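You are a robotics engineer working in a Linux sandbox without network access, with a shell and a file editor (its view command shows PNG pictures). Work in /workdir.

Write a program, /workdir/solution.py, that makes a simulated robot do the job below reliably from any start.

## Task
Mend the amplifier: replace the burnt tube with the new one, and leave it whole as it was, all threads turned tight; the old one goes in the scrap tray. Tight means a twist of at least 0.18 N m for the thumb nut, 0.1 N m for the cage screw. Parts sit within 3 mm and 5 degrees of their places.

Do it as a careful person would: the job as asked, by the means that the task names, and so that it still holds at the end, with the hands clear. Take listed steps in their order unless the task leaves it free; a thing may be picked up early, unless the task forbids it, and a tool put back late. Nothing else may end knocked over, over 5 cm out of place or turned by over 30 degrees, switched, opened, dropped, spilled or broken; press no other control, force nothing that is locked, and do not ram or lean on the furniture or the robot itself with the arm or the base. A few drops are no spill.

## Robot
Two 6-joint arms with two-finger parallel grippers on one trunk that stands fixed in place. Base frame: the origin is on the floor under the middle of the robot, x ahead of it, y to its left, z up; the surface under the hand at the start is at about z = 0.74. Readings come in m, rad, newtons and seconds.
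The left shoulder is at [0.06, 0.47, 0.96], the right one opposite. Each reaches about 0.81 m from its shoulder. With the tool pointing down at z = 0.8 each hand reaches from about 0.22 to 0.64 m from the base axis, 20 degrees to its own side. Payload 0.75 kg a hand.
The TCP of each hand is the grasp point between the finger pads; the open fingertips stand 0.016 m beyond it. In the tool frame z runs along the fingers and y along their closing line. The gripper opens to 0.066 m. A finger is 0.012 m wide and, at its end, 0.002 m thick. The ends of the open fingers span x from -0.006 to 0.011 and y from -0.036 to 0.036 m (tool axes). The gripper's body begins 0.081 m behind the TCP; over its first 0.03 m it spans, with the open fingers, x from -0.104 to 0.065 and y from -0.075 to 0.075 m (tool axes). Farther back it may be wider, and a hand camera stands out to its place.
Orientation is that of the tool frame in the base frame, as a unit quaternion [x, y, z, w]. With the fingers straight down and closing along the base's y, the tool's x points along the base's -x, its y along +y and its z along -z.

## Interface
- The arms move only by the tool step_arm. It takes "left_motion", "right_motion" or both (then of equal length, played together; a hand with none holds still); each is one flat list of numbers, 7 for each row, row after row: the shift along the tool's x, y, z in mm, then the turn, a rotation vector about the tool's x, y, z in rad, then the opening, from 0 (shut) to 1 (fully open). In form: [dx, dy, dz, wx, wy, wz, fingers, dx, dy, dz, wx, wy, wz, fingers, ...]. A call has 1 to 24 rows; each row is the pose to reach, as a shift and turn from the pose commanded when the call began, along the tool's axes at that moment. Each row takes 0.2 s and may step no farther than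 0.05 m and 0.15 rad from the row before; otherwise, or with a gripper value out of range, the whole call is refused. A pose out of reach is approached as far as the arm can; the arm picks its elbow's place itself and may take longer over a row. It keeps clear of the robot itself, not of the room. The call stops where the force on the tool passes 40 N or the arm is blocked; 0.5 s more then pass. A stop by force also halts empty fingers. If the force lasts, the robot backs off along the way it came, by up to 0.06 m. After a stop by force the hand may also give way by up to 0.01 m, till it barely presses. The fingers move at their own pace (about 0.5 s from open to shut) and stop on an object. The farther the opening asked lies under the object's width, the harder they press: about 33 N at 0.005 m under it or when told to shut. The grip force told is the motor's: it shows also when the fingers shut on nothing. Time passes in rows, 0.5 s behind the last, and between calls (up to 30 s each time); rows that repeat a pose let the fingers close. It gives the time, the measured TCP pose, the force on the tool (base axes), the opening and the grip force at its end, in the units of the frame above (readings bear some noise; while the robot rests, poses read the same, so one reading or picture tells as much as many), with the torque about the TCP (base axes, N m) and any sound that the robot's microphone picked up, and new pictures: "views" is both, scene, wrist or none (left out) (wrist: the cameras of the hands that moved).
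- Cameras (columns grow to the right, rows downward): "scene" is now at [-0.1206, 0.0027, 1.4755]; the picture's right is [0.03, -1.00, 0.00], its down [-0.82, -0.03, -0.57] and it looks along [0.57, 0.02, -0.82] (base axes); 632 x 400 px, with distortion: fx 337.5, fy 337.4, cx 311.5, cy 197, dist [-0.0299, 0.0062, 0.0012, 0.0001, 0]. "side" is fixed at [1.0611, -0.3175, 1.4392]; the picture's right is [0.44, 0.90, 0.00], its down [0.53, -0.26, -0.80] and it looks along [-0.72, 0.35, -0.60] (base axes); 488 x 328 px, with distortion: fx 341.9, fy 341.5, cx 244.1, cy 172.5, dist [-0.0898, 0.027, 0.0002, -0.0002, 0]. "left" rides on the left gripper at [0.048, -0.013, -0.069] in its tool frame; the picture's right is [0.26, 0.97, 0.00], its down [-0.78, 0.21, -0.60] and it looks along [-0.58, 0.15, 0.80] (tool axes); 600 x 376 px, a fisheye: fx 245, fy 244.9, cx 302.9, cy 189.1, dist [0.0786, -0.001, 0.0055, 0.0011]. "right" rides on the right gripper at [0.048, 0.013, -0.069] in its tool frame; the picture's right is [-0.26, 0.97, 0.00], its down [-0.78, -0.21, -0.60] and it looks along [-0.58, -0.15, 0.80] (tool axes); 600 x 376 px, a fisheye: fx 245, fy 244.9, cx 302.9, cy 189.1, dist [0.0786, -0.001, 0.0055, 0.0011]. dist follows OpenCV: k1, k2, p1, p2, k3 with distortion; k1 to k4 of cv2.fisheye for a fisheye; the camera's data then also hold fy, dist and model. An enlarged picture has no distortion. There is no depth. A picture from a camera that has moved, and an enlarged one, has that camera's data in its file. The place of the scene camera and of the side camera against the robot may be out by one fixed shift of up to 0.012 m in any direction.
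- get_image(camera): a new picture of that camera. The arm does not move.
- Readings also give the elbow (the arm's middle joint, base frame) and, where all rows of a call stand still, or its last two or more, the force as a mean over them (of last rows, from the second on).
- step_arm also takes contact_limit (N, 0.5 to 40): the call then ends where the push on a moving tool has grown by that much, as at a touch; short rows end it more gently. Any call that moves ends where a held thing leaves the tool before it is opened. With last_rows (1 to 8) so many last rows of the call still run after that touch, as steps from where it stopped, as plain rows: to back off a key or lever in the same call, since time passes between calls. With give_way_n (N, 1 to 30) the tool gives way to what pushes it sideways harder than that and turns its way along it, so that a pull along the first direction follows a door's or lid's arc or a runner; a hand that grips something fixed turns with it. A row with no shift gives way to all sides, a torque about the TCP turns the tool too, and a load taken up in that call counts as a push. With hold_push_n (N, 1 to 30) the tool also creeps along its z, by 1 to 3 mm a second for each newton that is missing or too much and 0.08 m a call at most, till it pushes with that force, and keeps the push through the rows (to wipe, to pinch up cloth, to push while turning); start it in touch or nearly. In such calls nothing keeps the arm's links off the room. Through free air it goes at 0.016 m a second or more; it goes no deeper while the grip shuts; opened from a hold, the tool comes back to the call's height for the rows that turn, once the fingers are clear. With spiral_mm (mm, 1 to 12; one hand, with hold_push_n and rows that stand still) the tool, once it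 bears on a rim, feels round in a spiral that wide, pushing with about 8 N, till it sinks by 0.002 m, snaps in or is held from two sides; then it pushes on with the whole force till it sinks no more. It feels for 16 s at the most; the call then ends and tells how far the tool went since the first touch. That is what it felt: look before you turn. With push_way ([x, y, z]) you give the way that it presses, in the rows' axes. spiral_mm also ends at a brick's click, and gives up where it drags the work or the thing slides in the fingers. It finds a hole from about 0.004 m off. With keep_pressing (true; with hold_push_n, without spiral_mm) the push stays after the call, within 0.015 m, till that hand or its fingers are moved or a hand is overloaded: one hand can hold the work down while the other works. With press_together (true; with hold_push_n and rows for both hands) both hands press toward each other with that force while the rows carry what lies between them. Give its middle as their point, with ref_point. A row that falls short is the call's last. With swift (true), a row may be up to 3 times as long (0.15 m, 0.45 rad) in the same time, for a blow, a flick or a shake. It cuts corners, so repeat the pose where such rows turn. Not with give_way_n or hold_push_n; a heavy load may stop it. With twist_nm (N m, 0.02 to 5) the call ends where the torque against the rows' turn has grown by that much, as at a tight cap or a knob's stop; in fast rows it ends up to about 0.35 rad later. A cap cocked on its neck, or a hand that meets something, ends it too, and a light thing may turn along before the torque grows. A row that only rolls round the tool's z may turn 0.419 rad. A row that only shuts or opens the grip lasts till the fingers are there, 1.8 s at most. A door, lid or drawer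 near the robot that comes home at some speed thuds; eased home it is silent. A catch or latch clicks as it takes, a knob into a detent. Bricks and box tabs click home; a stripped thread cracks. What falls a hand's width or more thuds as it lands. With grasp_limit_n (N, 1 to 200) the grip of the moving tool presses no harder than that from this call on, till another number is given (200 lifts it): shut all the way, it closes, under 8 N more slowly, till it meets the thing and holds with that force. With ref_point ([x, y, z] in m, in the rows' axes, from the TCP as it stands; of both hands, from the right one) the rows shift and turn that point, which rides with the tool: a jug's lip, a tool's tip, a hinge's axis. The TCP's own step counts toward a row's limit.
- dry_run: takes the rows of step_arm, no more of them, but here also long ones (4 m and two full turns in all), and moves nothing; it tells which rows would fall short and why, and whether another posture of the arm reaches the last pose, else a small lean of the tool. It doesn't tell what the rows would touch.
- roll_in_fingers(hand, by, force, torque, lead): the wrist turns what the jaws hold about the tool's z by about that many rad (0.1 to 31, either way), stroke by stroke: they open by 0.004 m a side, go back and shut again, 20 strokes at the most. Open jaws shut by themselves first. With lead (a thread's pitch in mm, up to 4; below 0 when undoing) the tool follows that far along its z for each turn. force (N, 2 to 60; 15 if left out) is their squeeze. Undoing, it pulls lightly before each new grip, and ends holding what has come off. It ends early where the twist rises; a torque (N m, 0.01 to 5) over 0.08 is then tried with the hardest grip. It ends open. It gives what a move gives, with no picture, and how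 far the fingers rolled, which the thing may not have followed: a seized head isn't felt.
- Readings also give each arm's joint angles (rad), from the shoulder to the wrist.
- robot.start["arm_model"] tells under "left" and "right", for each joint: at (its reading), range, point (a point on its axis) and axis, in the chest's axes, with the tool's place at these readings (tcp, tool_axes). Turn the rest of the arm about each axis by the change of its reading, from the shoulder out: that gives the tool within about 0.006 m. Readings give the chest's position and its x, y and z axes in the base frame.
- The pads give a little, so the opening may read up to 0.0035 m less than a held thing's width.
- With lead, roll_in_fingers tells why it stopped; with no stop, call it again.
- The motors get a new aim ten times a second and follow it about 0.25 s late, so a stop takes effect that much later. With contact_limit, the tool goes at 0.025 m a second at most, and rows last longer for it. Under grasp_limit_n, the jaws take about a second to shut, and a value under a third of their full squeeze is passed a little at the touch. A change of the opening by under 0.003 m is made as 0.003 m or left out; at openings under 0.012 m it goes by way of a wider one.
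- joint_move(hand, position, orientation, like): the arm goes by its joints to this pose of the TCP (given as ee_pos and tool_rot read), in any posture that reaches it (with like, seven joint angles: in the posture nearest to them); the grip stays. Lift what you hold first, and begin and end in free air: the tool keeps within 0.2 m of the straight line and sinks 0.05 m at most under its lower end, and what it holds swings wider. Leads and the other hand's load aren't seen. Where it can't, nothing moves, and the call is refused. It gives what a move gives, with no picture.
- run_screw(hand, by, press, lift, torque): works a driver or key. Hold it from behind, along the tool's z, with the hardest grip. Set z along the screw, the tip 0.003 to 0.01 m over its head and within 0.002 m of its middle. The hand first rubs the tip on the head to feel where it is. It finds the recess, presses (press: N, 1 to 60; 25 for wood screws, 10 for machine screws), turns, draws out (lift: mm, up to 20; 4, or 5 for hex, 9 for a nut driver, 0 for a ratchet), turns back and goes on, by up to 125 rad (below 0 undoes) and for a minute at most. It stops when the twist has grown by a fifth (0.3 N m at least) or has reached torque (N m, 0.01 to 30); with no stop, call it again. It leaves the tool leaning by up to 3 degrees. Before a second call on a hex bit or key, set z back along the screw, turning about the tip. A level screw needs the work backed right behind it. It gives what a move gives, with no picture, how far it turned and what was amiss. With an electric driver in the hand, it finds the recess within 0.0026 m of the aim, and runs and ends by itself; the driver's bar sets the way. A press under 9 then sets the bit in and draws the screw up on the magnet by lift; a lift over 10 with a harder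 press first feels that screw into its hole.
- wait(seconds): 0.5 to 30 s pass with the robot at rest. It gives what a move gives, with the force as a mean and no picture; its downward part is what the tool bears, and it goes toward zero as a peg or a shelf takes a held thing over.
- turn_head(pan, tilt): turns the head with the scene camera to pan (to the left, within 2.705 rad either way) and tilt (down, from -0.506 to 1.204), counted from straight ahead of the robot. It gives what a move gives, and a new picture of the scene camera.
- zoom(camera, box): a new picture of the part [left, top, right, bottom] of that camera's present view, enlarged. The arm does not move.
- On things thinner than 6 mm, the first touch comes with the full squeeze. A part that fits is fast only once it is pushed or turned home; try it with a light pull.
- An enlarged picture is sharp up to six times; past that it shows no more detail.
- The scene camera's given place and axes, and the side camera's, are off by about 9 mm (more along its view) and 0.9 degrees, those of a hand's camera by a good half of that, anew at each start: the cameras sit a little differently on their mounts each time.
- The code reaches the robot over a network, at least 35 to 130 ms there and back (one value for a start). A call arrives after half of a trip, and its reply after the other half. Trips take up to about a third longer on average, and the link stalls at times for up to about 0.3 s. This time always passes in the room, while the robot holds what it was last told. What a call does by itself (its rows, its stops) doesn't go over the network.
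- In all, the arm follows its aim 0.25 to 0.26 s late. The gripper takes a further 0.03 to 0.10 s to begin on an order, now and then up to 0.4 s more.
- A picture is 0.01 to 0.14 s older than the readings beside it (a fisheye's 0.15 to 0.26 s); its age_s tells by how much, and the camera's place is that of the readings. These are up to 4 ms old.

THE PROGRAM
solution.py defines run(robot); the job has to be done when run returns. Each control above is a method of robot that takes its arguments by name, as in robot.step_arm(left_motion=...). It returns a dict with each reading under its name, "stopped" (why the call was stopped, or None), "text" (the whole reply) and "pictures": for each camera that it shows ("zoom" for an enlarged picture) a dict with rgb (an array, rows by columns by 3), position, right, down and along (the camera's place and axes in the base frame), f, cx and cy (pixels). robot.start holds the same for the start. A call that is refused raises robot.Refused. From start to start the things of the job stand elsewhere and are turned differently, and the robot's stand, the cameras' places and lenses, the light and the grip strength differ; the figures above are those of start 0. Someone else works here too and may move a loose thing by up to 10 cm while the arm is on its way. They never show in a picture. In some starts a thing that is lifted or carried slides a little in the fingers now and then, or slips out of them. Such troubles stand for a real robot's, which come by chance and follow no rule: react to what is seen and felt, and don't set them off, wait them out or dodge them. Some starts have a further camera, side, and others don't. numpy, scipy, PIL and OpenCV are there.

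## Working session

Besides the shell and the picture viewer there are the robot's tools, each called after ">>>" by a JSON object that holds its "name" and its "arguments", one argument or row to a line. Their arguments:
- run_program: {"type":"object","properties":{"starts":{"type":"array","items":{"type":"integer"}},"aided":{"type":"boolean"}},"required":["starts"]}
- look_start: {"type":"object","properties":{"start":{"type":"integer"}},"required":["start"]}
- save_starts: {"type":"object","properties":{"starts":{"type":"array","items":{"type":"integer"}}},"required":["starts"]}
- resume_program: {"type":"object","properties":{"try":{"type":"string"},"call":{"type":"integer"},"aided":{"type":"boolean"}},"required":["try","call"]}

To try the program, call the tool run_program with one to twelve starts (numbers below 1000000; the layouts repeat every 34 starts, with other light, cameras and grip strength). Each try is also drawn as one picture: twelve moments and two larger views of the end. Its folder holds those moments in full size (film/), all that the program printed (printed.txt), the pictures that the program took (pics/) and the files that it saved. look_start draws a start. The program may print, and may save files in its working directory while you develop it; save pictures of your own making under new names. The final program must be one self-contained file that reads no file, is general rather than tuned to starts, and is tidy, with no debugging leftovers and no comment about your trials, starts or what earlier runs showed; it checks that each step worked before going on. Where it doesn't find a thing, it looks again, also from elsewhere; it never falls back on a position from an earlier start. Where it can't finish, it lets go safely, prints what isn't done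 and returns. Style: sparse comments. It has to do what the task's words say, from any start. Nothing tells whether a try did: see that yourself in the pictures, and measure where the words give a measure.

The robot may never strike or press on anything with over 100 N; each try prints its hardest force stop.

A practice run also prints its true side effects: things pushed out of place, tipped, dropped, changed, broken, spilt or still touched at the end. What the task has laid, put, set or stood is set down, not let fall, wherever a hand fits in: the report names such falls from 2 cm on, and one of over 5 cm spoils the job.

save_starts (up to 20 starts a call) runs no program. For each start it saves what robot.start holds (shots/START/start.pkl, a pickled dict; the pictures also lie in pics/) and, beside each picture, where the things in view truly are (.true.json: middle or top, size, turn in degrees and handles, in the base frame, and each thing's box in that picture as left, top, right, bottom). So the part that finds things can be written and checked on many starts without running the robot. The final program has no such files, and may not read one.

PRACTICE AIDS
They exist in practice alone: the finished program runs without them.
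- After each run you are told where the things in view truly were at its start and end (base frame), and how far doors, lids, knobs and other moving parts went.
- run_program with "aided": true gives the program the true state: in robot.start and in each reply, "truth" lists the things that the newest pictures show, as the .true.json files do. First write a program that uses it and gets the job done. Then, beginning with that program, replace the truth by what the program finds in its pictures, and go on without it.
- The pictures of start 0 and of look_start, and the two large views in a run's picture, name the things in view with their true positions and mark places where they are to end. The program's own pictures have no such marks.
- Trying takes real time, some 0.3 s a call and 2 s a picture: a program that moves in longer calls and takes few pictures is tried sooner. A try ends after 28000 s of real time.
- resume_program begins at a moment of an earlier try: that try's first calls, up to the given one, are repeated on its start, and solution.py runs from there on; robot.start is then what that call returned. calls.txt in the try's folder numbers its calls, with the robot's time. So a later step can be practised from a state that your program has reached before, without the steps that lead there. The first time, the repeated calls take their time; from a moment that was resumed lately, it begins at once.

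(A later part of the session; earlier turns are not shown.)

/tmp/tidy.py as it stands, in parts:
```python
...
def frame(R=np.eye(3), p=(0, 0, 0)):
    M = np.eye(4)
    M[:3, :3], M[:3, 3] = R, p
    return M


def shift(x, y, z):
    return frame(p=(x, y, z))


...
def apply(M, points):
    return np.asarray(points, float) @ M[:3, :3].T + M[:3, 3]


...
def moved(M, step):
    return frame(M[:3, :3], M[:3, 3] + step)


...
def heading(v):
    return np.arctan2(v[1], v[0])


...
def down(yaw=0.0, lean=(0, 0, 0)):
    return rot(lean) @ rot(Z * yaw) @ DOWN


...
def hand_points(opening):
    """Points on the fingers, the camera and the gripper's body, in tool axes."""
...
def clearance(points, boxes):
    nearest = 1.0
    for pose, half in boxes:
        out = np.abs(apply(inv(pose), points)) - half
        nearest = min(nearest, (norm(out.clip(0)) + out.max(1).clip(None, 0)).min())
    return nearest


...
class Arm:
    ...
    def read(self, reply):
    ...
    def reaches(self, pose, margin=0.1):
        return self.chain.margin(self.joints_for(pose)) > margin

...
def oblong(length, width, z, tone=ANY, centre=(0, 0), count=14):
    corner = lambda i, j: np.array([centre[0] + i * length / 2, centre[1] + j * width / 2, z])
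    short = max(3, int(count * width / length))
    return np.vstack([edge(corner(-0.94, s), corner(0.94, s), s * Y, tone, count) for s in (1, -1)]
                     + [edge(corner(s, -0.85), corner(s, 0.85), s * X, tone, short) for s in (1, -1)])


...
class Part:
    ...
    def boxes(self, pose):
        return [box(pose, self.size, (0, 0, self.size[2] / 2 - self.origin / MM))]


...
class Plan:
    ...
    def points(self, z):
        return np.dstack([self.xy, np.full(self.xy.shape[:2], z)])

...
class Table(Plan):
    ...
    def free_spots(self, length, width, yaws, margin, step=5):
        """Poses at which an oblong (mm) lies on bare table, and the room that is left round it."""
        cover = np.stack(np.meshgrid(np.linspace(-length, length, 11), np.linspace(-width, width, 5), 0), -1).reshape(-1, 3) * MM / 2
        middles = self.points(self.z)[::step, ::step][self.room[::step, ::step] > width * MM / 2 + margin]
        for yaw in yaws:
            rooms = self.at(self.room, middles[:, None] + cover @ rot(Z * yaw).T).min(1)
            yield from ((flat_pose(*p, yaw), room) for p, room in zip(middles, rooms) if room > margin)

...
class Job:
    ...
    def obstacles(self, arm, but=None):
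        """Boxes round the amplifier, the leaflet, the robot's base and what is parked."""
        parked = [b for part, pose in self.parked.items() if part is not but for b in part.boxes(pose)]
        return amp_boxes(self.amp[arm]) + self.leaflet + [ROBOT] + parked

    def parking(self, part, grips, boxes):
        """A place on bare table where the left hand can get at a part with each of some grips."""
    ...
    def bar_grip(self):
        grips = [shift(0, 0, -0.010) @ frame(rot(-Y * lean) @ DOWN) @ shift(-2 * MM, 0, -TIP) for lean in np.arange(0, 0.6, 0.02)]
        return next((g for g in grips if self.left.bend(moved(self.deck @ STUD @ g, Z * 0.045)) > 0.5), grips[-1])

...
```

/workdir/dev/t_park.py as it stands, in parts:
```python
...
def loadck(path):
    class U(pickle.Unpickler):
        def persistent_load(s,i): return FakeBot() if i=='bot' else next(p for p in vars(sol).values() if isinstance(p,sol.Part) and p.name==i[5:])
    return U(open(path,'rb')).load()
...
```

```bash
cd /workdir && sed -n 140,420p src/g_job.py
```

```text
    def do_screw(self, post):
        thread = self.thread_of(post)
        thread.do_up(0.1)
        self.check_rise(thread, screw_shape, self.tight[post], 0.0)

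    def check_rise(self, thread, shape, tight, rise):
        """Let go of a threaded part and see that it stands so much higher than it did at first."""
        thread.arm.let_go(thread.width + 0.02, 0.03)
        now = self.look_round(thread.arm, shape, moved(tight, Z * rise), thread.height / MM, thread.width / 2 + 0.0025)
        note('rise', None if now is None else (now - tight)[:3, 3] * 1000)
        if now is None or abs((now - tight)[2, 3] - rise) > 0.003:
            thread.rise = TURNS * PITCH if now is None else float(np.clip((now - tight)[2, 3], 0, TURNS * PITCH))
            raise Trouble('a thread has not gone all the way')

    # ------------------------------------------------------------ carrying and parking

    def obstacles(self, arm, but=None):
        """Boxes round the amplifier, the leaflet, the robot's base and what is parked."""
        parked = [b for part, pose in self.parked.items() if part is not but for b in part.boxes(pose)]
        return amp_boxes(self.amp[arm]) + self.leaflet + [ROBOT] + parked

    def parking(self, part, grips, boxes):
        """A place on bare table where the left hand can get at a part with each of some grips."""
        arm, amp = self.left, self.amp[self.left]
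        shoulder, hand = arm.chain.points[1], hand_points(part.grip + 0.012)
        rim = oblong(*part.size[:2], 0, count=6)[:, :3]

        def cost(pose, room):
            free = clearance(apply(pose, rim), boxes)
            return (0.3 * abs(norm((pose[:3, 3] - shoulder)[:2]) - 0.4) - 2 * min(room, part.margin) - min(free, part.distance)
                    + 0.2 * (apply(inv(amp), pose[:3, 3])[:2] + [0.15, -0.02]).clip(0).sum() + 0.01 * abs(heading(pose[:2, 0] @ amp[:2, :2])))

        def suits(tool, spare):
            return (clearance(apply(tool, hand), boxes) > spare and all(arm.reaches(moved(tool, Z * up)) for up in (0, 0.14))
                    and arm.allowed(moved(tool, -X * 0.01)))

        yaws = heading(amp[:, 0]) + np.radians([0, 22, 45, 68, 90, 112] + [-22, -45, -68] * (part is not CAGE))
        spots = [(cost(*spot), moved(spot[0], Z * part.origin)) for spot in self.tables[arm].free_spots(*part.size[:2], yaws, 0.008)]
        ways = [(price + extra, pose, spare) for price, pose in spots for spare, extra in ((0.015, 0), (0.009, 0.04))]
        for _, pose, spare in sorted(ways, key=lambda way: way[0]):
            if clearance(apply(pose, rim), boxes) > 1.3 * spare and all(suits(pose @ grip, spare) for grip in grips):
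                return pose
        raise Trouble(f'there is no room for the {part.name}')

    def grasp(self, arm, pose, part, width, clear, spare=0.016, within=1.2 * MM):
        """Bring an empty hand down on a part by way of a clear height, and take hold."""
        arm.set_grip(width + spare)
        arm.travel(arm.above(pose, clear + 0.014), HIGH)
        arm.hover(pose, clear, within=1.5 * MM)
        if arm.lower(pose, step=6 * MM) > 4 * MM:
            arm.go(arm.above(pose, clear + 0.014))
            raise Trouble('something is in the way of the fingers')
        if norm(gap(arm.pose, pose)[:3] * [1, 1, 0.4]) > within:
            arm.hover(pose, within=within, upright=0.4)
        arm.set_grip(0)
        if not arm.holds(width):
            arm.let_go(width + spare, clear + 0.014)
            raise Trouble('the fingers did not get hold')
        arm.held = inv(arm.pose) @ part
        arm.held[1, 3] = 0

    def elbow_room(self):
        """Tall boxes round the small parked parts, which the cage has to leave to the hand."""
        return [box(pose, (part.size[0] + 74, part.size[1] + 74, 280), (0, 0, 0)) for part, pose in self.parked.items() if part is not CAGE]

    def cage_way(self, end):
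        """Poses that take the held cage up and across to over a pose, level all the way, and turn it far from the amplifier."""
        arm, start, amp = self.left, self.left.pose, self.amp[self.left]
        line = np.linspace(start[:3, 3], end[:3, 3], 8) * [1, 1, 0] + Z * STRAP
        leaving = norm((end - amp)[:2, 3]) > norm((start - amp)[:2, 3])
        shares = [(0, 0)] * int(leaving) + [(0.6 * leaving + 0.4 * t, t) for t in np.linspace(0, 1, 6)] + [(1, 1)] * int(not leaving)
        for height in (0.235, 0.21, 0.185, 0.16) if clearance(line, self.leaflet) < 0.15 else (0.16,):
            start, end = (moved(M, Z * (STRAP + height - (M @ arm.held)[2, 3])) for M in (start, end))
            way = [arm.raised(nudged(start, gap(start, end) * np.repeat(share, 3)), 0) for share in shares]
            if all(arm.reaches(M, 0.02) for M in way):
                break
        return way

    def park(self, part):
        arm, boxes = self.left, self.obstacles(self.left)
        if part is CAGE:
            boxes += self.elbow_room()
        elif part is NUT and BAR not in self.homes:
            boxes += BAR.boxes(self.parking(BAR, [self.bar_grip()], boxes))
        spot = self.parking(part, [inv(arm.held), self.grips[part]], boxes)
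        pose, foot = spot @ inv(arm.held), apply(arm.held, -Z * part.origin)
        if part is CAGE:
            arm.go(*self.cage_way(pose), step=0.02)
        arm.travel(moved(pose, Z * 0.035), max(arm.height() - 0.004, HIGH - 0.03), step=0.02)
        arm.hover(moved(pose, Z * 0.018), point=foot, within=2 * MM)
        if arm.lower(pose, 0.004, foot) > 0.016:
            raise Trouble(f'the {part.name} does not reach the table')
        now = arm.pose @ arm.held
        self.parked[part] = flat_pose(*now[:2, 3], spot[2, 3], heading(now[:, 0]))
        arm.push(0, foot)
        arm.let_go(part.grip + 0.016)

    def on_table(self, part):
        """Whether a part lies on the table; one that has slipped out may be back at its place instead."""
        fallen = self.cell.fallen
        if fallen is not None:
            self.parked[part] = flat_pose(*fallen[:2, 3], TABLE + part.origin, heading(fallen[:, 0]))
            try:
                self.find_part(part)
                self.cell.fallen = None
            except Trouble:
                del self.parked[part]
        return part in self.parked

    def lift(self, part):
        {CAGE: self.lift_cage, NUT: self.lift_nut, BAR: self.lift_bar}[part]()

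    def take_off(self, part):
        self.part = part
        if self.left.held is None:
            if self.on_table(part):
                return
            self.lift(part)
        self.park(part)

    def obtain(self, part):
        if self.part is CAGE and part is not CAGE:
            self.take_off(CAGE)
        self.part = part
        if self.left.held is None:
            (self.fetch if self.on_table(part) else self.lift)(part)

    def look_about(self, arm, point, height):
        """Wide pictures all round a spot."""
        arm.set_grip(OPEN)
        if clearance(np.r_[point[:2], STRAP][None], amp_boxes(self.amp[arm])) < 0.1:
            height = max(height, 0.945)
        views = []
        for roll in arm.three_rolls():
            if views:
                arm.roll(roll, hold=1)
            else:
                arm.travel(arm.over(np.r_[point[:2], height], roll), HIGH, hold=2)
            views.append(self.cell.look(arm))
        return views

    def table_in(self, arm, views, z):
        return Table(views, self.amp[arm], z, self.tables[arm].tint)

    def spot_part(self, part, views):
        """Where a parked part lies in some views, or None."""
        last = self.parked[part]
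        if part is CAGE:
            guesses = [find_cage(views, TABLE + part.origin, (0.1, 0.72), (-0.1, 0.8))[0]]
        else:
            table = self.table_in(self.left, views, TABLE + part.size[2] * MM)
            odd = (np.abs(table.bright) > 0.4) | (np.hypot(table.red, table.yellow) > 0.17)
            guesses = table.oblongs(odd & (self.tables[self.left].room > 0), ~odd & np.isfinite(table.red), *np.multiply(part.size[:2], 0.9))
        guesses = [last] + [moved(M, Z * (last - M)[2, 3]) for M in guesses if M is not None]
        fits = [fit(part.shape, M, views, (9, 9, 0), (0, 0, 6 * (part is not NUT)), 0.7)
                for M in guesses if clearance(M[None, :3, 3], amp_boxes(self.amp[self.left])) > 0.01]
        pose, merit = max(fits, key=lambda found: found[1] - 0.3 * norm((found[0] - last)[:3, 3]), default=(last, 0.0))
        turn = heading(last[:, 0]) - heading(pose[:, 0])
        return pose @ frame(rot(Z * (turn if part is NUT else turn - wrap(turn, np.pi)))) if merit > part.merit else None

    def find_part(self, part):
        arm = self.left
        for _ in range(3):
            last = self.parked[part]
            pose = self.spot_part(part, self.look_about(arm, last[:3, 3], 0.98 if part is CAGE else 0.93))
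            if pose is None:
                pose = self.spot_part(part, self.survey(arm))
            if pose is not None:
                self.parked[part] = pose
                if norm((pose - last)[:2, 3]) < 0.03:
                    return pose
        raise Trouble(f'the {part.name} is not in sight')

    def grip_on(self, part, lying, usual):
        """A pose of the left hand on a part on the table, or None: the grip that took it off, or else any that has room."""
        hand, boxes, ways = hand_points(part.grip + SPARE[usual]), self.obstacles(self.left, part), []
        turns = np.arange(-8, 8) * np.pi / 8 if part is NUT else (0,) if usual else (0, np.pi)
        alongs = (0, -0.03, 0.03) if part is BAR else (0,)
        changes = [(0, 0, 0)] if usual else list(product((0, -0.3, 0.3, -0.6, 0.6, -0.8, 0.8), (0, -1, 1), alongs))
        for turn, (lean, aside, along) in product(turns, changes):
            grip = self.grips[part] @ about(TIPS / 2, Y * lean) @ shift(0, 0.01 * aside, 0) @ about(TIPS, X * 0.1 * aside)
            pose = lying @ frame(rot(Z * turn), X * along) @ grip
            pose = moved(pose, Z * max(0, TABLE + 0.0015 - apply(pose, hand)[:, 2].min()))
            room = min(clearance(apply(moved(pose, Z * up), hand), boxes) for up in (0, 0.05))
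            if room > 0.004 and pose[2, 2] < -0.6:
                ways.append((0.002 * abs(turn) + 0.004 * (abs(lean) + abs(aside)) + 0.1 * abs(along) - min(room, 0.02), pose))
        return self.first_possible(self.left, ways)

    def move_cage(self):
        """Set the parked cage down farther from the small parts."""
        self.parking(CAGE, [self.grips[CAGE]], self.obstacles(self.left, CAGE) + self.elbow_room())
        wanted, self.part = self.part, CAGE
        self.fetch(CAGE)
        self.park(CAGE)
        self.part = wanted

    def fetch(self, part):
        """Take a parked part up again; if that needs another grip than the usual one, it is first moved."""
        for _ in range(4):
            found = self.find_part(part)
            for usual in (True, False):
                pose = self.grip_on(part, found, usual)
                if pose is not None:
                    lying = spun(found, pose[:3, 1]) if part is NUT else found
                    self.grasp(self.left, pose, lying, part.grip, 0.026 if part is CAGE else 0.018, SPARE[usual])
                    if usual and part is not CAGE and not self.sits_well(part):
                        self.left.let_go(part.grip + 0.016)
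                        break
                    del self.parked[part]
                    if usual:
                        return
                    self.park(part)
                    break
            else:
                if part is not CAGE and clearance(found[None, :3, 3], CAGE.boxes(self.parked[CAGE])) < 0.085:
                    self.move_cage()
        raise Trouble(f'the {part.name} cannot be taken up')

    def in_hand(self, part, guess, *ranges):
        """How the left camera sees the part that its hand holds; a wider range has to fit clearly better."""
        arm = self.left
        view = self.cell.zoom(arm, (arm.pose @ guess)[:3, 3], 0.032 if part is NUT else 0.06)
        fits = [fit(part.shape, arm.pose @ guess, [view], *limits, 0.3) for limits in ranges]
        pose, merit = fits[int(np.argmax([merit - 0.04 * k for k, (_, merit) in enumerate(fits)]))]
        return inv(arm.pose) @ pose, merit

    def sits_well(self, part):
        """Whether the camera finds the nut or the bar about where it was first held; if so, its place in the fingers is corrected."""
        arm, (_, held, first, clear) = self.left, self.homes[part]
        arm.held[1, 3] = held[1, 3]
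        seen, merit = self.in_hand(part, arm.held @ inv(held) @ first, ((4, 1, 1), (0, 0, 0)), ((6, 1, 10), (0, 10, 0)))
        if merit > 0.62 * clear:
            arm.held = held @ inv(first) @ seen
        return merit > 0.62 * clear

    def pull_off_stud(self, part, pose):
        """Lift a gripped part straight off the stud, noting how it sat; tells whether it came."""
        arm = self.left
        arm.held, start = inv(arm.pose) @ pose, arm.pose
        if self.cell.fallen is None:
            self.grips[part] = shift(*-inv(arm.held)[:2, 3], 0) @ inv(arm.held)
            self.homes[part] = pose, arm.held, *self.in_hand(part, arm.held, ((2, 2, 1), (0, 0, 2 * (part is BAR))))
        arm.go(moved(start, Z * 0.016), step=0.004, hold=1)
        if (arm.pose - start)[2, 3] < 0.006 or not arm.holds(part.grip):
            return False
        arm.go(arm.raised(start, 0.045), step=0.008)
        return True

    def put_over_stud(self, part, entry):
        """Fetch a part and bring it down over the stud, which it meets at a height."""
        arm, home = self.left, self.homes[part][0]
        self.obtain(part)
        arm.travel(arm.raised(home @ inv(arm.held), 0.045), HIGH - 0.02, step=0.02, hold=1)
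        for _ in range(4):
            if not self.sits_well(part):
                self.park(part)
                raise Trouble(f'the {part.name} has shifted in the fingers')
            height = self.insert(arm, home @ inv(arm.held), arm.held[:3, 3], entry)
            if height < 0.003 and self.sits_well(part) and norm((arm.pose @ arm.held - home)[:2, 3]) < 0.007:
                return
            arm.go(arm.raised(arm.pose, 0.03), step=0.008, hold=1)
        raise Trouble(f'the {part.name} does not go over the stud')

    def insert(self, arm, pose, point, entry, depth=0.0):
        """Lower a held part past an entry, feeling round if it rests there; tells how high it has stayed."""
        arm.hover(moved(pose, Z * (entry + 0.006)), point=point, within=1.0 * MM, upright=0.25)
        first = max(entry - 0.008, depth)
        if arm.lower(moved(pose, Z * first), 0.002, point) + first < entry - 0.004:
            return arm.lower(moved(pose, Z * depth), 0.004, point) + depth
        arm.feel_in()
        return arm.height(point) - apply(pose, point)[2]

    # ------------------------------------------------------------ the cage

    def front_view(self, cage):
        corners = apply(self.head_error @ cage, [(x, y, z) for x in (-0.126, 0.126) for y, z in ((-0.051, -0.124), (-0.051, 0), (0.03, 0))])
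        return self.cell.zoom(None, corners, 0.04 if self.holes is None else 0.025).without(self.head_error)

    def end_view(self, cage):
        arm = self.right
```

View /workdir/runs/093_start609/film.png

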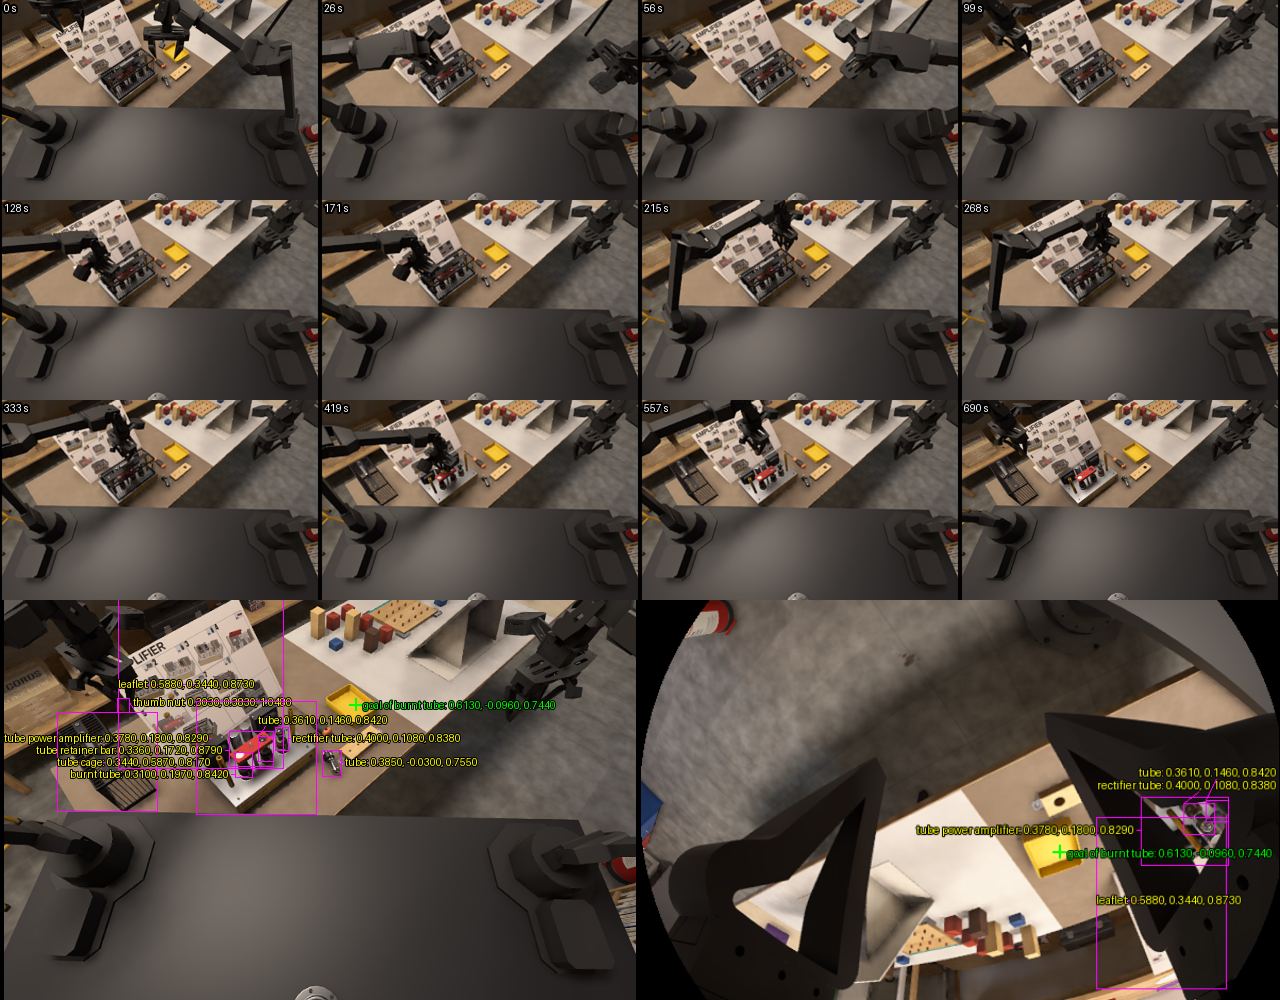

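```bash
cd /workdir && cat dev/t_park.py; grep -n "class Table" -A75 src/e_find.py; ls runs/093_start609/*.pkl; grep -n "^CAGE\|^NUT\|^BAR\|class Part" -A3 src/d_parts.py
```

```text
exec(open('/workdir/dev/drv.py').read())
class FakeBot:
    pass
def loadck(path):
    class U(pickle.Unpickler):
        def persistent_load(s,i): return FakeBot() if i=='bot' else next(p for p in vars(sol).values() if isinstance(p,sol.Part) and p.name==i[5:])
    return U(open(path,'rb')).load()
if __name__=='__main__':
    ims=[]
    for d in sys.argv[1:]:
        job=loadck(_g.glob(f'runs/{d}/ck_*nutoff.pkl')[0]); t=job.tables[job.left]
        im=np.dstack([np.nan_to_num(t.bright,nan=-2)*100+150]*3).clip(0,255).astype(np.uint8); im[t.room==0,2]=200; im=cv2.resize(im,None,fx=2,fy=2,interpolation=cv2.INTER_NEAREST)
        px=lambda p: tuple(int(v) for v in ((p[:2]-t.origin)/t.pitch*2)[::-1])
        for part,M in job.parked.items(): cv2.polylines(im,[np.array([px(p) for p in apply(M,np.array([(1,1,0),(1,-1,0),(-1,-1,0),(-1,1,0)])*part.size*MM/2)])],True,(0,255,0),2)
        cv2.circle(im,px(job.left.chain.points[1]),6,(255,0,0),-1)
        ims.append(im[::-1,::-1])
    cv2.imwrite('v/a.png',np.vstack(ims))
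103:class Table(Plan):
104-    """Brightness, redness and yellowness of a level plane in one camera, each against the bare table."""
105-
106-    def __init__(self, views, amp, z=TABLE, tint=None):
107-        super().__init__((0.1, 0.76), (-0.66, 0.78), 0.003)
108-        self.z = z
109-        u, v, _ = np.moveaxis(apply(inv(amp), self.points(z)), -1, 0)
110-        out = np.maximum(np.abs(u) - 0.14, np.abs(v - 0.036) - 0.095)
111-        self.amp, self.out = out < 0.004, out
112-        band = (out > 0.02) & (out < 0.3) & (v < 0.13) & (self.xy[..., 0] > 0.2)
113-        mix = np.array([[1 / 3, 1, 0], [1 / 3, -1, 1], [1 / 3, 0, -1]], np.float32)
114-        maps = np.stack([self.paint(view, z) @ mix for view in views])
115-        self.tint = np.nanmedian(maps[:, band, 1:], (0, 1)) if tint is None else tint
116-        maps[..., 1:] -= self.tint
117-        for colours in maps:
118-            plain = band & (norm(colours[..., 1:]) < 0.06)
119-            colours[..., 0] -= np.median(colours[plain, 0]) if plain.sum() > 200 else np.nan
120-        self.bright, self.red, self.yellow = np.moveaxis(middle(maps), -1, 0)
121-
122-    @cached_property
123-    def tray(self):
124-        """The yellow tray with what lies in it."""
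125-        return ndimage.binary_closing(ndimage.binary_opening(self.yellow > 0.4), np.ones((3, 3)), 8)
126-
127-    @cached_property
128-    def room(self):
129-        """How far each spot is from the nearest one that is not bare table."""
130-        bare = (np.abs(self.bright + 0.07) < 0.37) & (self.red + self.yellow > -0.15) & (np.maximum(self.red, self.yellow) < 0.13)
131-        bare = ndimage.median_filter(bare, 5) & ~self.amp
132-        # The floor can have the table's colour, so the table's outline is that of the even patches round the amplifier.
133-        patches = ndimage.label(bare & ~(ndimage.gaussian_gradient_magnitude(self.bright, 1.2) > 0.035) & (self.out < 0.32))[0]
134-        top = np.isin(patches, patches[(self.out < 0.1) & (patches > 0)]).astype(np.uint8)
135-        top = cv2.fillConvexPoly(top, cv2.convexHull(cv2.findNonZero(top)), 1)
136-        return ndimage.distance_transform_edt(np.pad(bare & (top > 0), 1))[1:-1, 1:-1] * self.pitch
137-
138-    def free_spots(self, length, width, yaws, margin, step=5):
139-        """Poses at which an oblong (mm) lies on bare table, and the room that is left round it."""
140-        cover = np.stack(np.meshgrid(np.linspace(-length, length, 11), np.linspace(-width, width, 5), 0), -1).reshape(-1, 3) * MM / 2
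141-        middles = self.points(self.z)[::step, ::step][self.room[::step, ::step] > width * MM / 2 + margin]
142-        for yaw in yaws:
143-            rooms = self.at(self.room, middles[:, None] + cover @ rot(Z * yaw).T).min(1)
144-            yield from ((flat_pose(*p, yaw), room) for p, room in zip(middles, rooms) if room > margin)
145-
146-    def oblongs(self, inner, outer, length, width, count=4):
147-        """Where an oblong (mm) covers most of one map while a band round it covers most of another."""
148-        reach = int((np.hypot(length, width) / 2 + 14) * MM / self.pitch)
149-        grid = np.stack(np.mgrid[-reach:reach + 1, -reach:reach + 1], -1) * self.pitch / MM
150-        yaws, scores = np.arange(0, np.pi, np.pi / 36), []
151-        for yaw in yaws:
152-            out = np.max(np.abs(grid @ rot(Z * yaw)[:2, :2]) - [length / 2, width / 2], -1)
153-            scores.append(np.prod([cv2.filter2D(image.astype(np.float32), -1, part / part.sum(), borderType=cv2.BORDER_CONSTANT)
154-                                   for image, part in ((inner, out <= 0), (outer, (out > 5) & (out < 14)))], 0))
155-        score, yaw, found = np.max(scores, 0), yaws[np.argmax(scores, 0)], []
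156-        while len(found) < count and score.max() > 0.2:
157-            best = np.unravel_index(score.argmax(), score.shape)
158-            found.append(flat_pose(*self.xy[best], self.z, yaw[best]))
159-            score[norm(self.xy - self.xy[best]) < 0.4 * length * MM + 0.01] = 0
160-        return found
161-
162-
163-def sight(shape, pose, views, reach, top, grain=0.2):
164-    """Where a round part is: it is fitted in each view alone, and the rays through its top are crossed."""
165-    for within in (reach, 1.5):
166-        fits = [fit(shape, pose, [view], (within, within, 0), grain=grain) for view in views]
167-        merit = min(merit for _, merit in fits)
168-        eyes = np.array([view.eye for view in views])
169-        rays = unit(np.array([apply(M, Z * top * MM) for M, _ in fits]) - eyes)
170-        point = meet(eyes, rays)
171-        pose = moved(pose, point - apply(pose, Z * top * MM))
172-    return pose, merit * (norm(np.cross(point - eyes, rays)).max() < 2 * MM)
173-
174-
175-def facing(views, point, count):
176-    """The nearest views that show a point."""
177-    shown = [v for v in views if v.inside(v.project(point), 30) and not v.hides(point[None])[0]]
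178-    return sorted(shown, key=lambda v: norm(v.eye - point))[:count]
runs/093_start609/ck_106.1_amp.pkl
runs/093_start609/ck_207.2_u0.pkl
runs/093_start609/ck_326.5_u1.pkl
runs/093_start609/ck_363.0_cageoff.pkl
runs/093_start609/ck_368.4_p0.pkl
runs/093_start609/ck_76.3_cal.pkl
runs/093_start609/fits.pkl
runs/093_start609/shots.pkl
8:BARS = 11.3  # mm between the cage's bars
9-
10-# Places in the amplifier's axes: the origin is on the cage's strap, x runs to the right and y to the back.
11-POSTS = [shift(side * SCREW_SPAN, 0, 0) for side in (-1, 1)]
--
112:class Part:
113-    """A part that is taken off and parked."""
114-    name: str
115-    shape: object
--
127:CAGE = Part('cage', cage_shape, (252, 102, 154), 0.124, 0.014, 0.038, 0.22, 0.33)
128:NUT = Part('thumb nut', nut_shape, (27, 27, 16), 0.0, 0.027, 0.05, 0.09, 0.42)
129:BAR = Part('retainer bar', bar_shape, (106, 36, 12), 0.012, 0.037, 0.04, 0.08, 0.27)
```

```bash
cd /workdir && cat > /tmp/t9.py <<'E'
exec(open('/workdir/dev/t_park.py').read().split("if __name__")[0])
def tabim(job):
    t=job.tables[job.left]
    im=np.dstack([np.nan_to_num(t.bright,nan=-2)*100+150]*3).clip(0,255).astype(np.uint8); im[t.room==0,2]=200; im=cv2.resize(im,None,fx=2,fy=2,interpolation=cv2.INTER_NEAREST)
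    px=lambda p: tuple(int(v) for v in ((p[:2]-t.origin)/t.pitch*2)[::-1])
    for part,M in job.parked.items(): cv2.polylines(im,[np.array([px(p) for p in apply(M,np.array([(1,1,0),(1,-1,0),(-1,-1,0),(-1,1,0)])*part.size*MM/2)])],True,(0,255,0),2)
    pts=t.points(TABLE+0.03)
    for b in job.obstacles(job.left):
        c=np.array([[clearance(p[None],[b]) for p in row[::2]] for row in pts[::2]])
        m=cv2.resize((c<=0).astype(np.uint8),im.shape[1::-1],interpolation=cv2.INTER_NEAREST); cs=cv2.findContours(m,cv2.RETR_LIST,cv2.CHAIN_APPROX_SIMPLE)[0]; cv2.drawContours(im,cs,-1,(255,0,255),1)
    cv2.circle(im,px(job.left.chain.points[1]),6,(255,0,0),-1)
    return im[::-1,::-1]
if __name__=='__main__':
    job=loadck(sys.argv[1]); cv2.imwrite('v/a.png',tabim(job))
    print(job.amp[job.left][:3,3], job.parked[CAGE][:3,3])
    arm=job.left; boxes=job.obstacles(arm)
    try:
        b=job.parking(BAR,[job.bar_grip()],boxes); print('bar',b[:3,3],heading(b[:,0]))
    except Exception as e: print(e)
E
rm -f v/a.png; python /tmp/t9.py runs/093_start609/ck_368.4_p0.pkl; grep -n "" runs/093_start609/log.txt | sed -n '/===== nutoff/,$p' | cut -c1-190 | tail -32
```

```text
[0.3485 0.1544 0.9182] [0.3405 0.5867 0.864 ]
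matmul: Input operand 0 does not have enough dimensions (has 0, gufunc core with signature (n?,k),(k,m?)->(n?,m?) requires 1)
1328:224 458.7 l set_grip<take<lift_nut n=1 tip=[331.3 172.3 890.7] tilt=[-0.1 -0.1] q6=1.956 bend=1.56 w=35.3 sq=0 F=[-2.   3.1 -1.6] 
1329:225 461.5 l place<take<lift_nut n=11 tip=[331.9 170.4 894.3] tilt=[-0.2 -0.1] q6=0.000 bend=1.55 w=35.3 sq=0 F=[ 0.8 -2.2  6. ] 
1330:#   miss [-0.3  0.6 -0.7] bias [ 0.8 -0.7  0.2]
1331:226 462.4 l set_grip<take<lift_nut n=1 tip=[332.  170.9 894. ] tilt=[-0.2 -0.1] q6=-0.001 bend=1.55 w=25.9 sq=33 F=[-5.2  4.7  3.4] 
1332:227 462.4 zoom zoom<in_hand<pull_off_stud 
1333:# fit1063 nut_shape v=1 at [331.6 171.6 889.8] moved [ 0.5 -0.2  0.6] [0. 0. 0.] merit 0.80
1334:228 464.3 l go<pull_off_stud<lift_nut n=6 tip=[331.3 171.9 907.2] tilt=[-0.4  0.2] q6=-0.002 bend=1.52 w=25.9 sq=33 F=[-0.8 -0.7 -9.7] 
1335:229 465.7 l go<pull_off_stud<lift_nut n=4 tip=[330.9 172.9 936. ] tilt=[-0.4  0.2] q6=-0.000 bend=1.47 w=25.9 sq=33 F=[  0.2   0.  -10. ] 
1336:230 465.7 dry_run allowed<suits<<genexpr> every row is in reach
1337:# TROUBLE there is no room for the thumb nut Trouble ['take_off:259', 'park:225', 'parking:183']
1338:231 489.2 l back_off<attempt n=6 tip=[329.6 173.3 973.6] tilt=[-0.5  0.3] q6=0.000 bend=1.39 w=25.9 sq=33 F=[ 0.   0.1 -9. ] 
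1339:232 489.2 dry_run allowed<suits<<genexpr> every row is in reach
1340:# TROUBLE there is no room for the thumb nut Trouble ['take_off:259', 'park:225', 'parking:183']
1341:233 512.4 l back_off<attempt n=6 tip=[ 328.5  174.2 1009.9] tilt=[-0.7  0.6] q6=0.003 bend=1.29 w=25.9 sq=33 F=[ 0.2 -0.1 -9.4] 
1342:234 512.4 dry_run allowed<suits<<genexpr> every row is in reach
1343:# TROUBLE there is no room for the thumb nut Trouble ['take_off:259', 'park:225', 'parking:183']
1344:235 512.4 dry_run allowed<suits<<genexpr> every row is in reach
1345:# TROUBLE there is no room for the thumb nut Trouble ['take_off:259', 'park:225', 'parking:183']
1346:236 512.4 dry_run allowed<suits<<genexpr> every row is in reach
1347:# TROUBLE there is no room for the thumb nut Trouble ['take_off:259', 'park:225', 'parking:183']
1348:237 512.4 dry_run allowed<suits<<genexpr> every row is in reach
1349:# TROUBLE there is no room for the thumb nut Trouble ['empty_hands:995', 'park:225', 'parking:183']
1350:238 512.4 dry_run allowed<suits<<genexpr> every row is in reach
1351:# TROUBLE there is no room for the thumb nut Trouble ['empty_hands:995', 'park:225', 'parking:183']
1352:239 512.4 dry_run allowed<suits<<genexpr> every row is in reach
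1353:# TROUBLE there is no room for the thumb nut Trouble ['empty_hands:995', 'park:225', 'parking:183']
1354:240 512.4 dry_run allowed<suits<<genexpr> every row is in reach
1355:# TROUBLE there is no room for the thumb nut Trouble ['empty_hands:995', 'park:225', 'parking:183']
1356:241 512.4 dry_run allowed<suits<<genexpr> every row is in reach
1357:# TROUBLE there is no room for the thumb nut Trouble ['empty_hands:995', 'park:225', 'parking:183']
1358:242 689.6 l go<travel<rest n=8 tip=[ 300.9  381.3 1044.3] tilt=[0.  0.2] q6=-0.208 bend=1.71 w=25.6 sq=33 F=[10.1 -4.5  4.3] 
1359:243 690.4 r go<travel<rest n=1 tip=[ 299.5 -380.6 1041.8] tilt=[-0.5 -0.2] q6=-0.152 bend=1.73 w=65.9 sq=0 F=[-8.5 -4.5 -5.9] 
```

View /workdir/v/a.png

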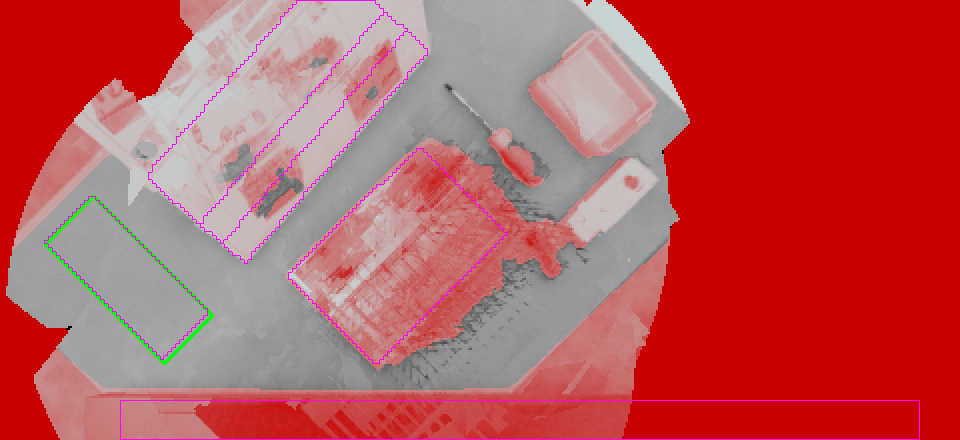

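```bash
cd /workdir && sed -n 420,640p src/g_job.py; grep -n "def hand_points" -A22 src/*.py; grep -n "def reaches" -A22 src/b_arm.py
```

```text
        arm = self.right
        pose = arm.leaned(self.amp[arm] @ END_VIEW, 0.5)
        if norm((pose - arm.pose)[:3, 3]) > 0.04:
            arm.set_grip(OPEN)
            arm.travel(pose, HIGH + 0.03, hold=2)
        corners = apply(cage, [(x, y, z) for y in (-0.051, 0.051) for x, z in ((0.126, -0.124), (0.126, 0), (-0.126, 0))])
        return self.cell.zoom(arm, corners, 0.02).without(self.end_error)

    def note_seat(self):
        """Learn where the head's and the right hand's camera see the seated cage and its screws."""
        amp = self.amp[self.left]
        self.rest(self.left)
        view = self.end_view(amp)
        cage = fit(cage_frame_shape, self.amp[self.right], [view], (7, 7, 7), (2, 1, 2), 0.6)[0]
        self.end_error = fit(cage_face_shape, cage, [view], (2, 2, 2), (1, 1, 1), 0.3)[0] @ inv(amp)
        self.rest(self.right)
        for _ in range(2):
            view = self.front_view(amp)
            cage = seated_cage(amp, view)
            if cage is None:
                self.cell.turn_head(0.05, -0.04)
                raise Trouble('the head camera does not make out the cage')
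            note('seat', screw_heads(cage, view)[1], gap(amp, cage) * 1000)
            self.head_error, self.holes = self.head_error @ cage @ inv(amp), apply(amp @ inv(cage), screw_heads(cage, view)[0])

    def see_cage(self, closely=True):
        """Correct the held cage's place in the fingers from its front and, for depth, from its end."""
        arm = self.left
        cage = arm.pose @ arm.held
        views = ([self.end_view(cage)] if closely else []) + [self.front_view(cage)]
        cage, merit = held_cage(cage, views[-1])
        if closely:
            cage = fit(cage_frame_shape, cage, views, (2, 7, 7), (2.5, 1, 1.5), 0.6)[0]
            cage = fit(cage_face_shape, cage, views, (2, 2, 2), (1, 1, 1), 0.3)[0]
        if merit > 0.95:
            arm.held = inv(arm.pose) @ cage
        self.front, self.heads = views[-1], screw_heads(arm.pose @ arm.held, views[-1])[0]
        note('heads', round(merit, 2), ((self.heads - self.holes) @ self.amp[arm][:3, :3] * 1000).round(1).tolist(), np.degrees(gap(cage, self.amp[arm])[3:]).round(1))
        return arm.pose @ arm.held

    def lift_cage(self):
        arm, amp = self.left, self.amp[self.left]
        self.rest(self.right)
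        grips = [shift(0, 0, 0.022) @ frame(rot(-Y * lean) @ DOWN) for lean in np.arange(0, 0.85, 0.02)]
        self.grips[CAGE] = next((g for g in grips if arm.bend(moved(amp @ g, Z * 0.145)) > 0.75), grips[-1])
        self.grasp(arm, amp @ self.grips[CAGE], amp, CAGE.grip, 0.026, 0.024, 2 * MM)
        seated, arm.load = arm.pose, Z * 3.0
        arm.go(moved(seated, Z * 0.018), step=0.004, hold=1)
        rises = apply(self.see_cage(False), [post[:3, 3] for post in POSTS])[:, 2] - amp[2, 3]
        note('rises', rises * 1000)
        if rises.min() < 0.009:
            arm.go(seated, step=0.004)
            arm.let_go(CAGE.grip + 0.02)
            for post in np.flatnonzero(rises < 0.009):
                self.undo_screw(post, 1.0)
            raise Trouble('the cage was held down')
        arm.go(*[moved(seated, Z * up - 0.004 * amp[:3, 1]) for up in (0.04, 0.145)], step=0.012)

    def screws_enter(self, goal):
        """Lower the cage till its screws' tips are in the posts; if one misses and tips over, lift it off again."""
        arm, hanging = self.left, [(self.front, head) for head in self.heads]
        for up in (0.009, 0.0075, 0.006, 0.0045, 0.002):
            arm.lower(moved(goal, Z * up), point=arm.held[:3, 3])
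            self.see_cage()
            note('tipped', [tipped(before, (self.front, head)) for before, head in zip(hanging, self.heads)])
            if any(tipped(before, (self.front, head)) for before, head in zip(hanging, self.heads)):
                break
            if (self.heads - self.holes)[:, 2].max() < 0.0075:
                return True
        arm.go(moved(arm.pose, Z * 0.012), step=0.004)
        self.see_cage()
        # A screw that has caught in its thread holds the cage down.
        return (self.heads - self.holes)[:, 2].min() < 0.008

    def line_up_cage(self):
        """Lower the cage in steps till its screws have entered their posts; tells the hand's pose at the seat."""
        arm, amp = self.left, self.amp[self.left]
        self.see_cage()
        goal = amp @ inv(arm.held)
        for attempt in range(12):
            arm.hover(moved(goal, Z * 0.022), point=arm.held[:3, 3], within=1.0 * MM, upright=0.25)
            for up, within in ((0.017, 2.0), (0.0125, 1.0)):
                arm.lower(moved(goal, Z * up), point=arm.held[:3, 3])
                tilt = gap(self.see_cage(), amp)[3:5]
                off = self.holes - self.heads
                if off[:, 2].max() > -0.0065:
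                    return goal
                if max(norm(off[:, :2]).max(), 0.11 * norm(tilt)) > (within + 0.1 * attempt) * MM:
                    yaw = (off[1] - off[0]) @ amp[:3, 1] / (2 * SCREW_SPAN)
                    goal = nudged(goal @ arm.held, 0.7 * np.r_[off.mean(0) + Z * up, tilt, yaw]) @ inv(arm.held)
                    break
            else:
                if self.screws_enter(goal):
                    break
        return goal

    def cage_on(self):
        arm, amp = self.left, self.amp[self.left]
        self.rest(self.right)
        self.obtain(CAGE)
        over = lambda up: amp @ shift(0, -0.0045, up) @ inv(arm.held)
        arm.load, (top, *across) = Z * 3.0, self.cage_way(over(0))
        arm.go(top, step=0.02)
        arm.go(*across, over(0.145), step=0.02, hold=2)
        self.see_cage(False)
        arm.bias = np.zeros(3)
        arm.go(over(0.145), over(0.035), step=0.012, hold=2)
        goal = self.line_up_cage()
        for attempt in range(6):
            if attempt % 3 == 2:
                arm.feel_in()
            else:
                arm.lower(goal, 0.004, arm.held[:3, 3])
            if (self.see_cage() - amp)[2, 3] < 0.003:
                arm.let_go(CAGE.grip + 0.02)
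                return self.rest(self.right)
            if attempt % 3 != 1:
                arm.go(amp @ shift(0, 0, 0.008) @ inv(arm.held), step=0.003, hold=1)
                goal = amp @ inv(arm.held)
        raise Trouble('the cage does not go down on its pins')

    # ------------------------------------------------------------ the nut and the bar

    def lift_nut(self):
        arm, amp = self.left, self.amp[self.left]
        arm.set_grip(0.045)
        rise = self.threads[NUT].rise if NUT in self.threads else 0.0
        nut = self.look_round(arm, nut_shape, amp @ STUD @ shift(0, 0, rise), 16, 0.016)
        if nut is None:
            raise Trouble('the thumb nut is not in sight')
        self.deck = moved(amp, (self.tight.setdefault(NUT, nut) - amp @ STUD)[:3, 3] * [1, 1, 0])
        thread = self.threads[NUT] = Thread(arm, (self.deck @ STUD)[:3, 3], NUT.grip, 0.016, rise)
        arm.set_grip(thread.opening)
        arm.hover(thread.pose(arm.q[5], 0.02 + rise), within=1.5 * MM)
        thread.undo(TURNS + 0.3 - rise / PITCH)
        for _ in range(4):
            thread.take(0.0, 0.003)
            if self.pull_off_stud(NUT, flat_pose(*thread.seat + Z * thread.rise, heading(-arm.pose[:, 0]))):
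                return
            thread.undo(1)
        raise Trouble('the thumb nut does not come off')

    def nut_on(self):
        self.put_over_stud(NUT, 0.008)
        self.left.set_grip(self.threads[NUT].opening)

    def do_nut(self):
        arm, thread = self.left, self.threads[NUT]
        arm.set_grip(thread.opening)
        if arm.height() > thread.seat[2] + 0.02:
            arm.travel(thread.pose(0, 0.03), HIGH)
        thread.do_up(0.2)
        self.check_rise(thread, nut_shape, self.tight[NUT], 0.0)

    def bar_grip(self):
        grips = [shift(0, 0, -0.010) @ frame(rot(-Y * lean) @ DOWN) @ shift(-2 * MM, 0, -TIP) for lean in np.arange(0, 0.6, 0.02)]
        return next((g for g in grips if self.left.bend(moved(self.deck @ STUD @ g, Z * 0.045)) > 0.5), grips[-1])

    def lift_bar(self):
        arm, bar = self.left, self.deck @ STUD
        self.grasp(arm, bar @ self.bar_grip(), bar, BAR.grip, 0.014, 0.012)
        if not self.pull_off_stud(BAR, bar):
            arm.let_go(BAR.grip + 0.012)
            raise Trouble('the retainer bar does not come off')

    def bar_on(self):
        self.put_over_stud(BAR, 0.017)
        self.left.let_go(BAR.grip + 0.012)

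    # ------------------------------------------------------------ the tubes

    def tube_tops(self):
        """How light it is at the top of each socket's tube."""
        views = self.look_about(self.left, (self.deck @ STUD)[:3, 3], 0.945)
        cap = np.vstack([ring(13 * np.sin(a), 61 + 13 * np.cos(a))[:, :3] for a in (0.2, 0.4, 0.6)])
        return [np.median([view.sample(view.grey, view.project(apply(self.deck @ socket, cap))) for view in views]) for socket in SOCKETS]

    def find_burnt(self):
        """The burnt tube is the one whose mirror top has gone white."""
        light = self.tube_tops()
        note('light', light)
        self.burnt, self.white, self.part = int(np.argmax(light)), max(light), None

    def seat_room(self, grip):
        """The room round the left hand at a pose on the socket's tube; none if it cannot get there."""
        socket = self.deck @ SOCKETS[self.burnt]
        others = amp_boxes(self.deck) + [box(self.deck @ SOCKETS[1 - self.burnt], (28, 28, 76), (0, 0, 38))]
        pose = socket @ grip
        return clearance(apply(pose, hand_points(GLASS + 0.012)), others) * all(self.left.reaches(moved(pose, Z * up), 0.15) for up in (0, 0.05))

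    def seat_grip(self):
        return max((frame(rot(Z * turn)) @ END_GRIP for turn in np.arange(0, 2 * np.pi, np.pi / 8)), key=self.seat_room)

    def pull_tube(self):
        arm, socket = self.left, self.deck @ SOCKETS[self.burnt]
        self.grasp(arm, socket @ self.seat_grip(), socket, GLASS, 0.034, 0.012)
        start = arm.pose
        for force in (8, 14, 20, 26, 32):
            arm.push(-force, hold=1)
            if (arm.pose - start)[2, 3] > 0.005:
                break
        else:
            arm.push(0)
            arm.let_go(GLASS + 0.012)
            raise Trouble('the tube does not come out')
        self.plugged = False
        arm.go(arm.raised(start, 0.06), step=0.012)

    def present(self, arm):
        """Carry the held tube to where it changes hands."""
        pose = MEETING @ inv(spun(arm.held, -X if arm is self.left else Z))
        arm.travel(pose, 1.02, step=0.02, hold=1)

    def see_tube(self, shape, guess, views, shifts, turns, grain=0.3):
        """A fit whose y is toward the first camera; the tube keeps the roll of the guess."""
        start = spun(guess, views[0].eye - guess[:3, 3])
        # The discs inside the glass look like the rim of the base, so the search sets out from several heights.
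        fits = [fit(shape, start @ shift(0, 0, up * MM), views, (*shifts[:2], 3), turns, grain) for up in np.arange(2 - shifts[2], shifts[2], 4)]
        pose, merit = max(fits, key=lambda found: found[1] - 4 * abs((inv(start) @ found[0])[1, 3]))
        return spun(pose, guess[:3, 1]), merit

src/a_geom.py:149:def hand_points(opening):
src/a_geom.py-150-    """Points on the fingers, the camera and the gripper's body, in tool axes."""
src/a_geom.py-151-    points = []
src/a_geom.py-152-    for z in np.r_[np.arange(TIP, -0.03, -0.005), np.arange(-0.036, -0.081, -0.011)]:
src/a_geom.py-153-        back, front, inner, outer = finger_section(z, opening)
src/a_geom.py-154-        points += [(x, s * y, z) for x in np.linspace(back, front, 5) for y in (inner, (inner + outer) / 2, outer) for s in (1, -1)]
src/a_geom.py-155-    points += [(x, y, z) for x in np.linspace(-0.104, 0.065, 14) for y in np.linspace(-0.075, 0.075, 13) for z in (-0.081, -0.111)]
src/a_geom.py-156-    points += [(0.048 + 0.8 * d, y, -0.069 + 0.6 * d) for d in (-0.02, 0, 0.02) for y in np.linspace(-0.033, 0.033, 7)]
src/a_geom.py-157-    return np.array(points)
src/a_geom.py-158-
src/a_geom.py-159-
src/a_geom.py-160-def box(pose, size, middle):
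src/a_geom.py-161-    """A box whose size and middle are given in mm in the axes of a pose."""
src/a_geom.py-162-    return pose @ shift(*np.multiply(middle, MM)), np.multiply(size, MM / 2)
src/a_geom.py-163-
src/a_geom.py-164-
src/a_geom.py-165-def clearance(points, boxes):
src/a_geom.py-166-    nearest = 1.0
src/a_geom.py-167-    for pose, half in boxes:
src/a_geom.py-168-        out = np.abs(apply(inv(pose), points)) - half
src/a_geom.py-169-        nearest = min(nearest, (norm(out.clip(0)) + out.max(1).clip(None, 0)).min())
src/a_geom.py-170-    return nearest
src/a_geom.py-171-
116:    def reaches(self, pose, margin=0.1):
117-        return self.chain.margin(self.joints_for(pose)) > margin
118-
119-    def bend(self, pose):
120-        """How far the elbow is from straight at a pose."""
121-        q = self.joints_for(pose)
122-        return 0.0 if q is None else q[2] - self.chain.straight
123-
124-    def allowed(self, pose):
125-        """Whether the robot lets the hand down to a pose, or would meet itself there."""
126-        high, low = (self.joints_for(M) for M in (self.raised(pose, 0.15), moved(pose, (-0.004, 0, -0.008))))
127-        if high is None or low is None:
128-            return False
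129-        path = [*np.linspace(self.aim, high, 9)[1:], *np.linspace(high, low, 4)[1:]]
130-        rows = np.reshape(self.rows(path, 0.8), (-1, 7))
131-        for before, row in zip(rows, rows[1:]):
132-            row[3:6] = min(row[3:6], row[3:6] - 2 * np.pi * unit(row[3:6]), key=lambda turn: norm(turn - before[3:6]))
133-        return 'would meet' not in self.cell.call('dry_run', **{f'{self.side}_motion': rows.ravel().tolist()})['text']
134-
135-    def leaned(self, pose, bend=0.36):
136-        """The pose, leaning about its fingertips as little as brings it into reach."""
137-        tips = apply(pose, TIPS)
138-        away = np.cross(-Z, unit((tips - self.chain.points[1]) * [1, 1, 0]))
```

```bash
cd /workdir && cat > /tmp/t10.py <<'E'
exec(open('/tmp/t9.py').read().split("if __name__")[0])
job=loadck(sys.argv[1]); arm=job.left; sol.Arm.allowed=lambda s,p: True
job.deck=job.amp[arm]; boxes=job.obstacles(arm)
t0=time.time(); b=job.parking(BAR,[job.bar_grip()],boxes); print('bar',b[:3,3],np.degrees(heading(b[:,0])),time.time()-t0)
g=frame(down(0))@shift(0,0,-0.02)
for f in _g.glob('runs/093_start616/ck_*nutoff.pkl'): g=loadck(f).grips[NUT]
print(g.round(4))
for name,bx in (('with',boxes+BAR.boxes(b)),('without',boxes)):
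    t0=time.time()
    try:
        n=job.parking(NUT,[g],bx); print(name,n[:3,3],np.degrees(heading(n[:,0])),time.time()-t0)
        b2=job.parking(BAR,[job.bar_grip()],boxes+NUT.boxes(n)); print('  bar',b2[:3,3],np.degrees(heading(b2[:,0])))
    except Exception as e: print(name,e,time.time()-t0)
# all yaws
hand=hand_points(NUT.grip+0.012); rim=oblong(27,27,0,count=6)[:,:3]; bx=boxes+BAR.boxes(b)
for yaw in range(-180,180,22):
    ok=[]
    for pose,room in job.tables[arm].free_spots(27,27,[heading(job.deck[:,0])+np.radians(yaw)],0.008):
        if clearance(apply(pose,rim),bx)>0.012:
            c=clearance(apply(pose@g,hand),bx)
            if c>0.004 and all(arm.reaches(moved(pose@g,Z*up)) for up in (0,0.14)): ok.append((round(c,4),pose[:2,3].round(3).tolist()))
    print(yaw,len(ok),sorted(ok)[::-1][:2])
E
python /tmp/t10.py runs/093_start609/ck_368.4_p0.pkl
```

```text
Traceback (most recent call last):
  File "/tmp/t10.py", line 1, in <module>
    exec(open('/tmp/t9.py').read().split("if __name__")[0])
    ~~~~^^^^^^^^^^^^^^^^^^^^^^^^^^^^^^^^^^^^^^^^^^^^^^^^^^^
  File "<string>", line 1
    exec(open('/workdir/dev/t_park.py').read().split("
                                                     ^
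SyntaxError: unterminated string literal (detected at line 1)
```

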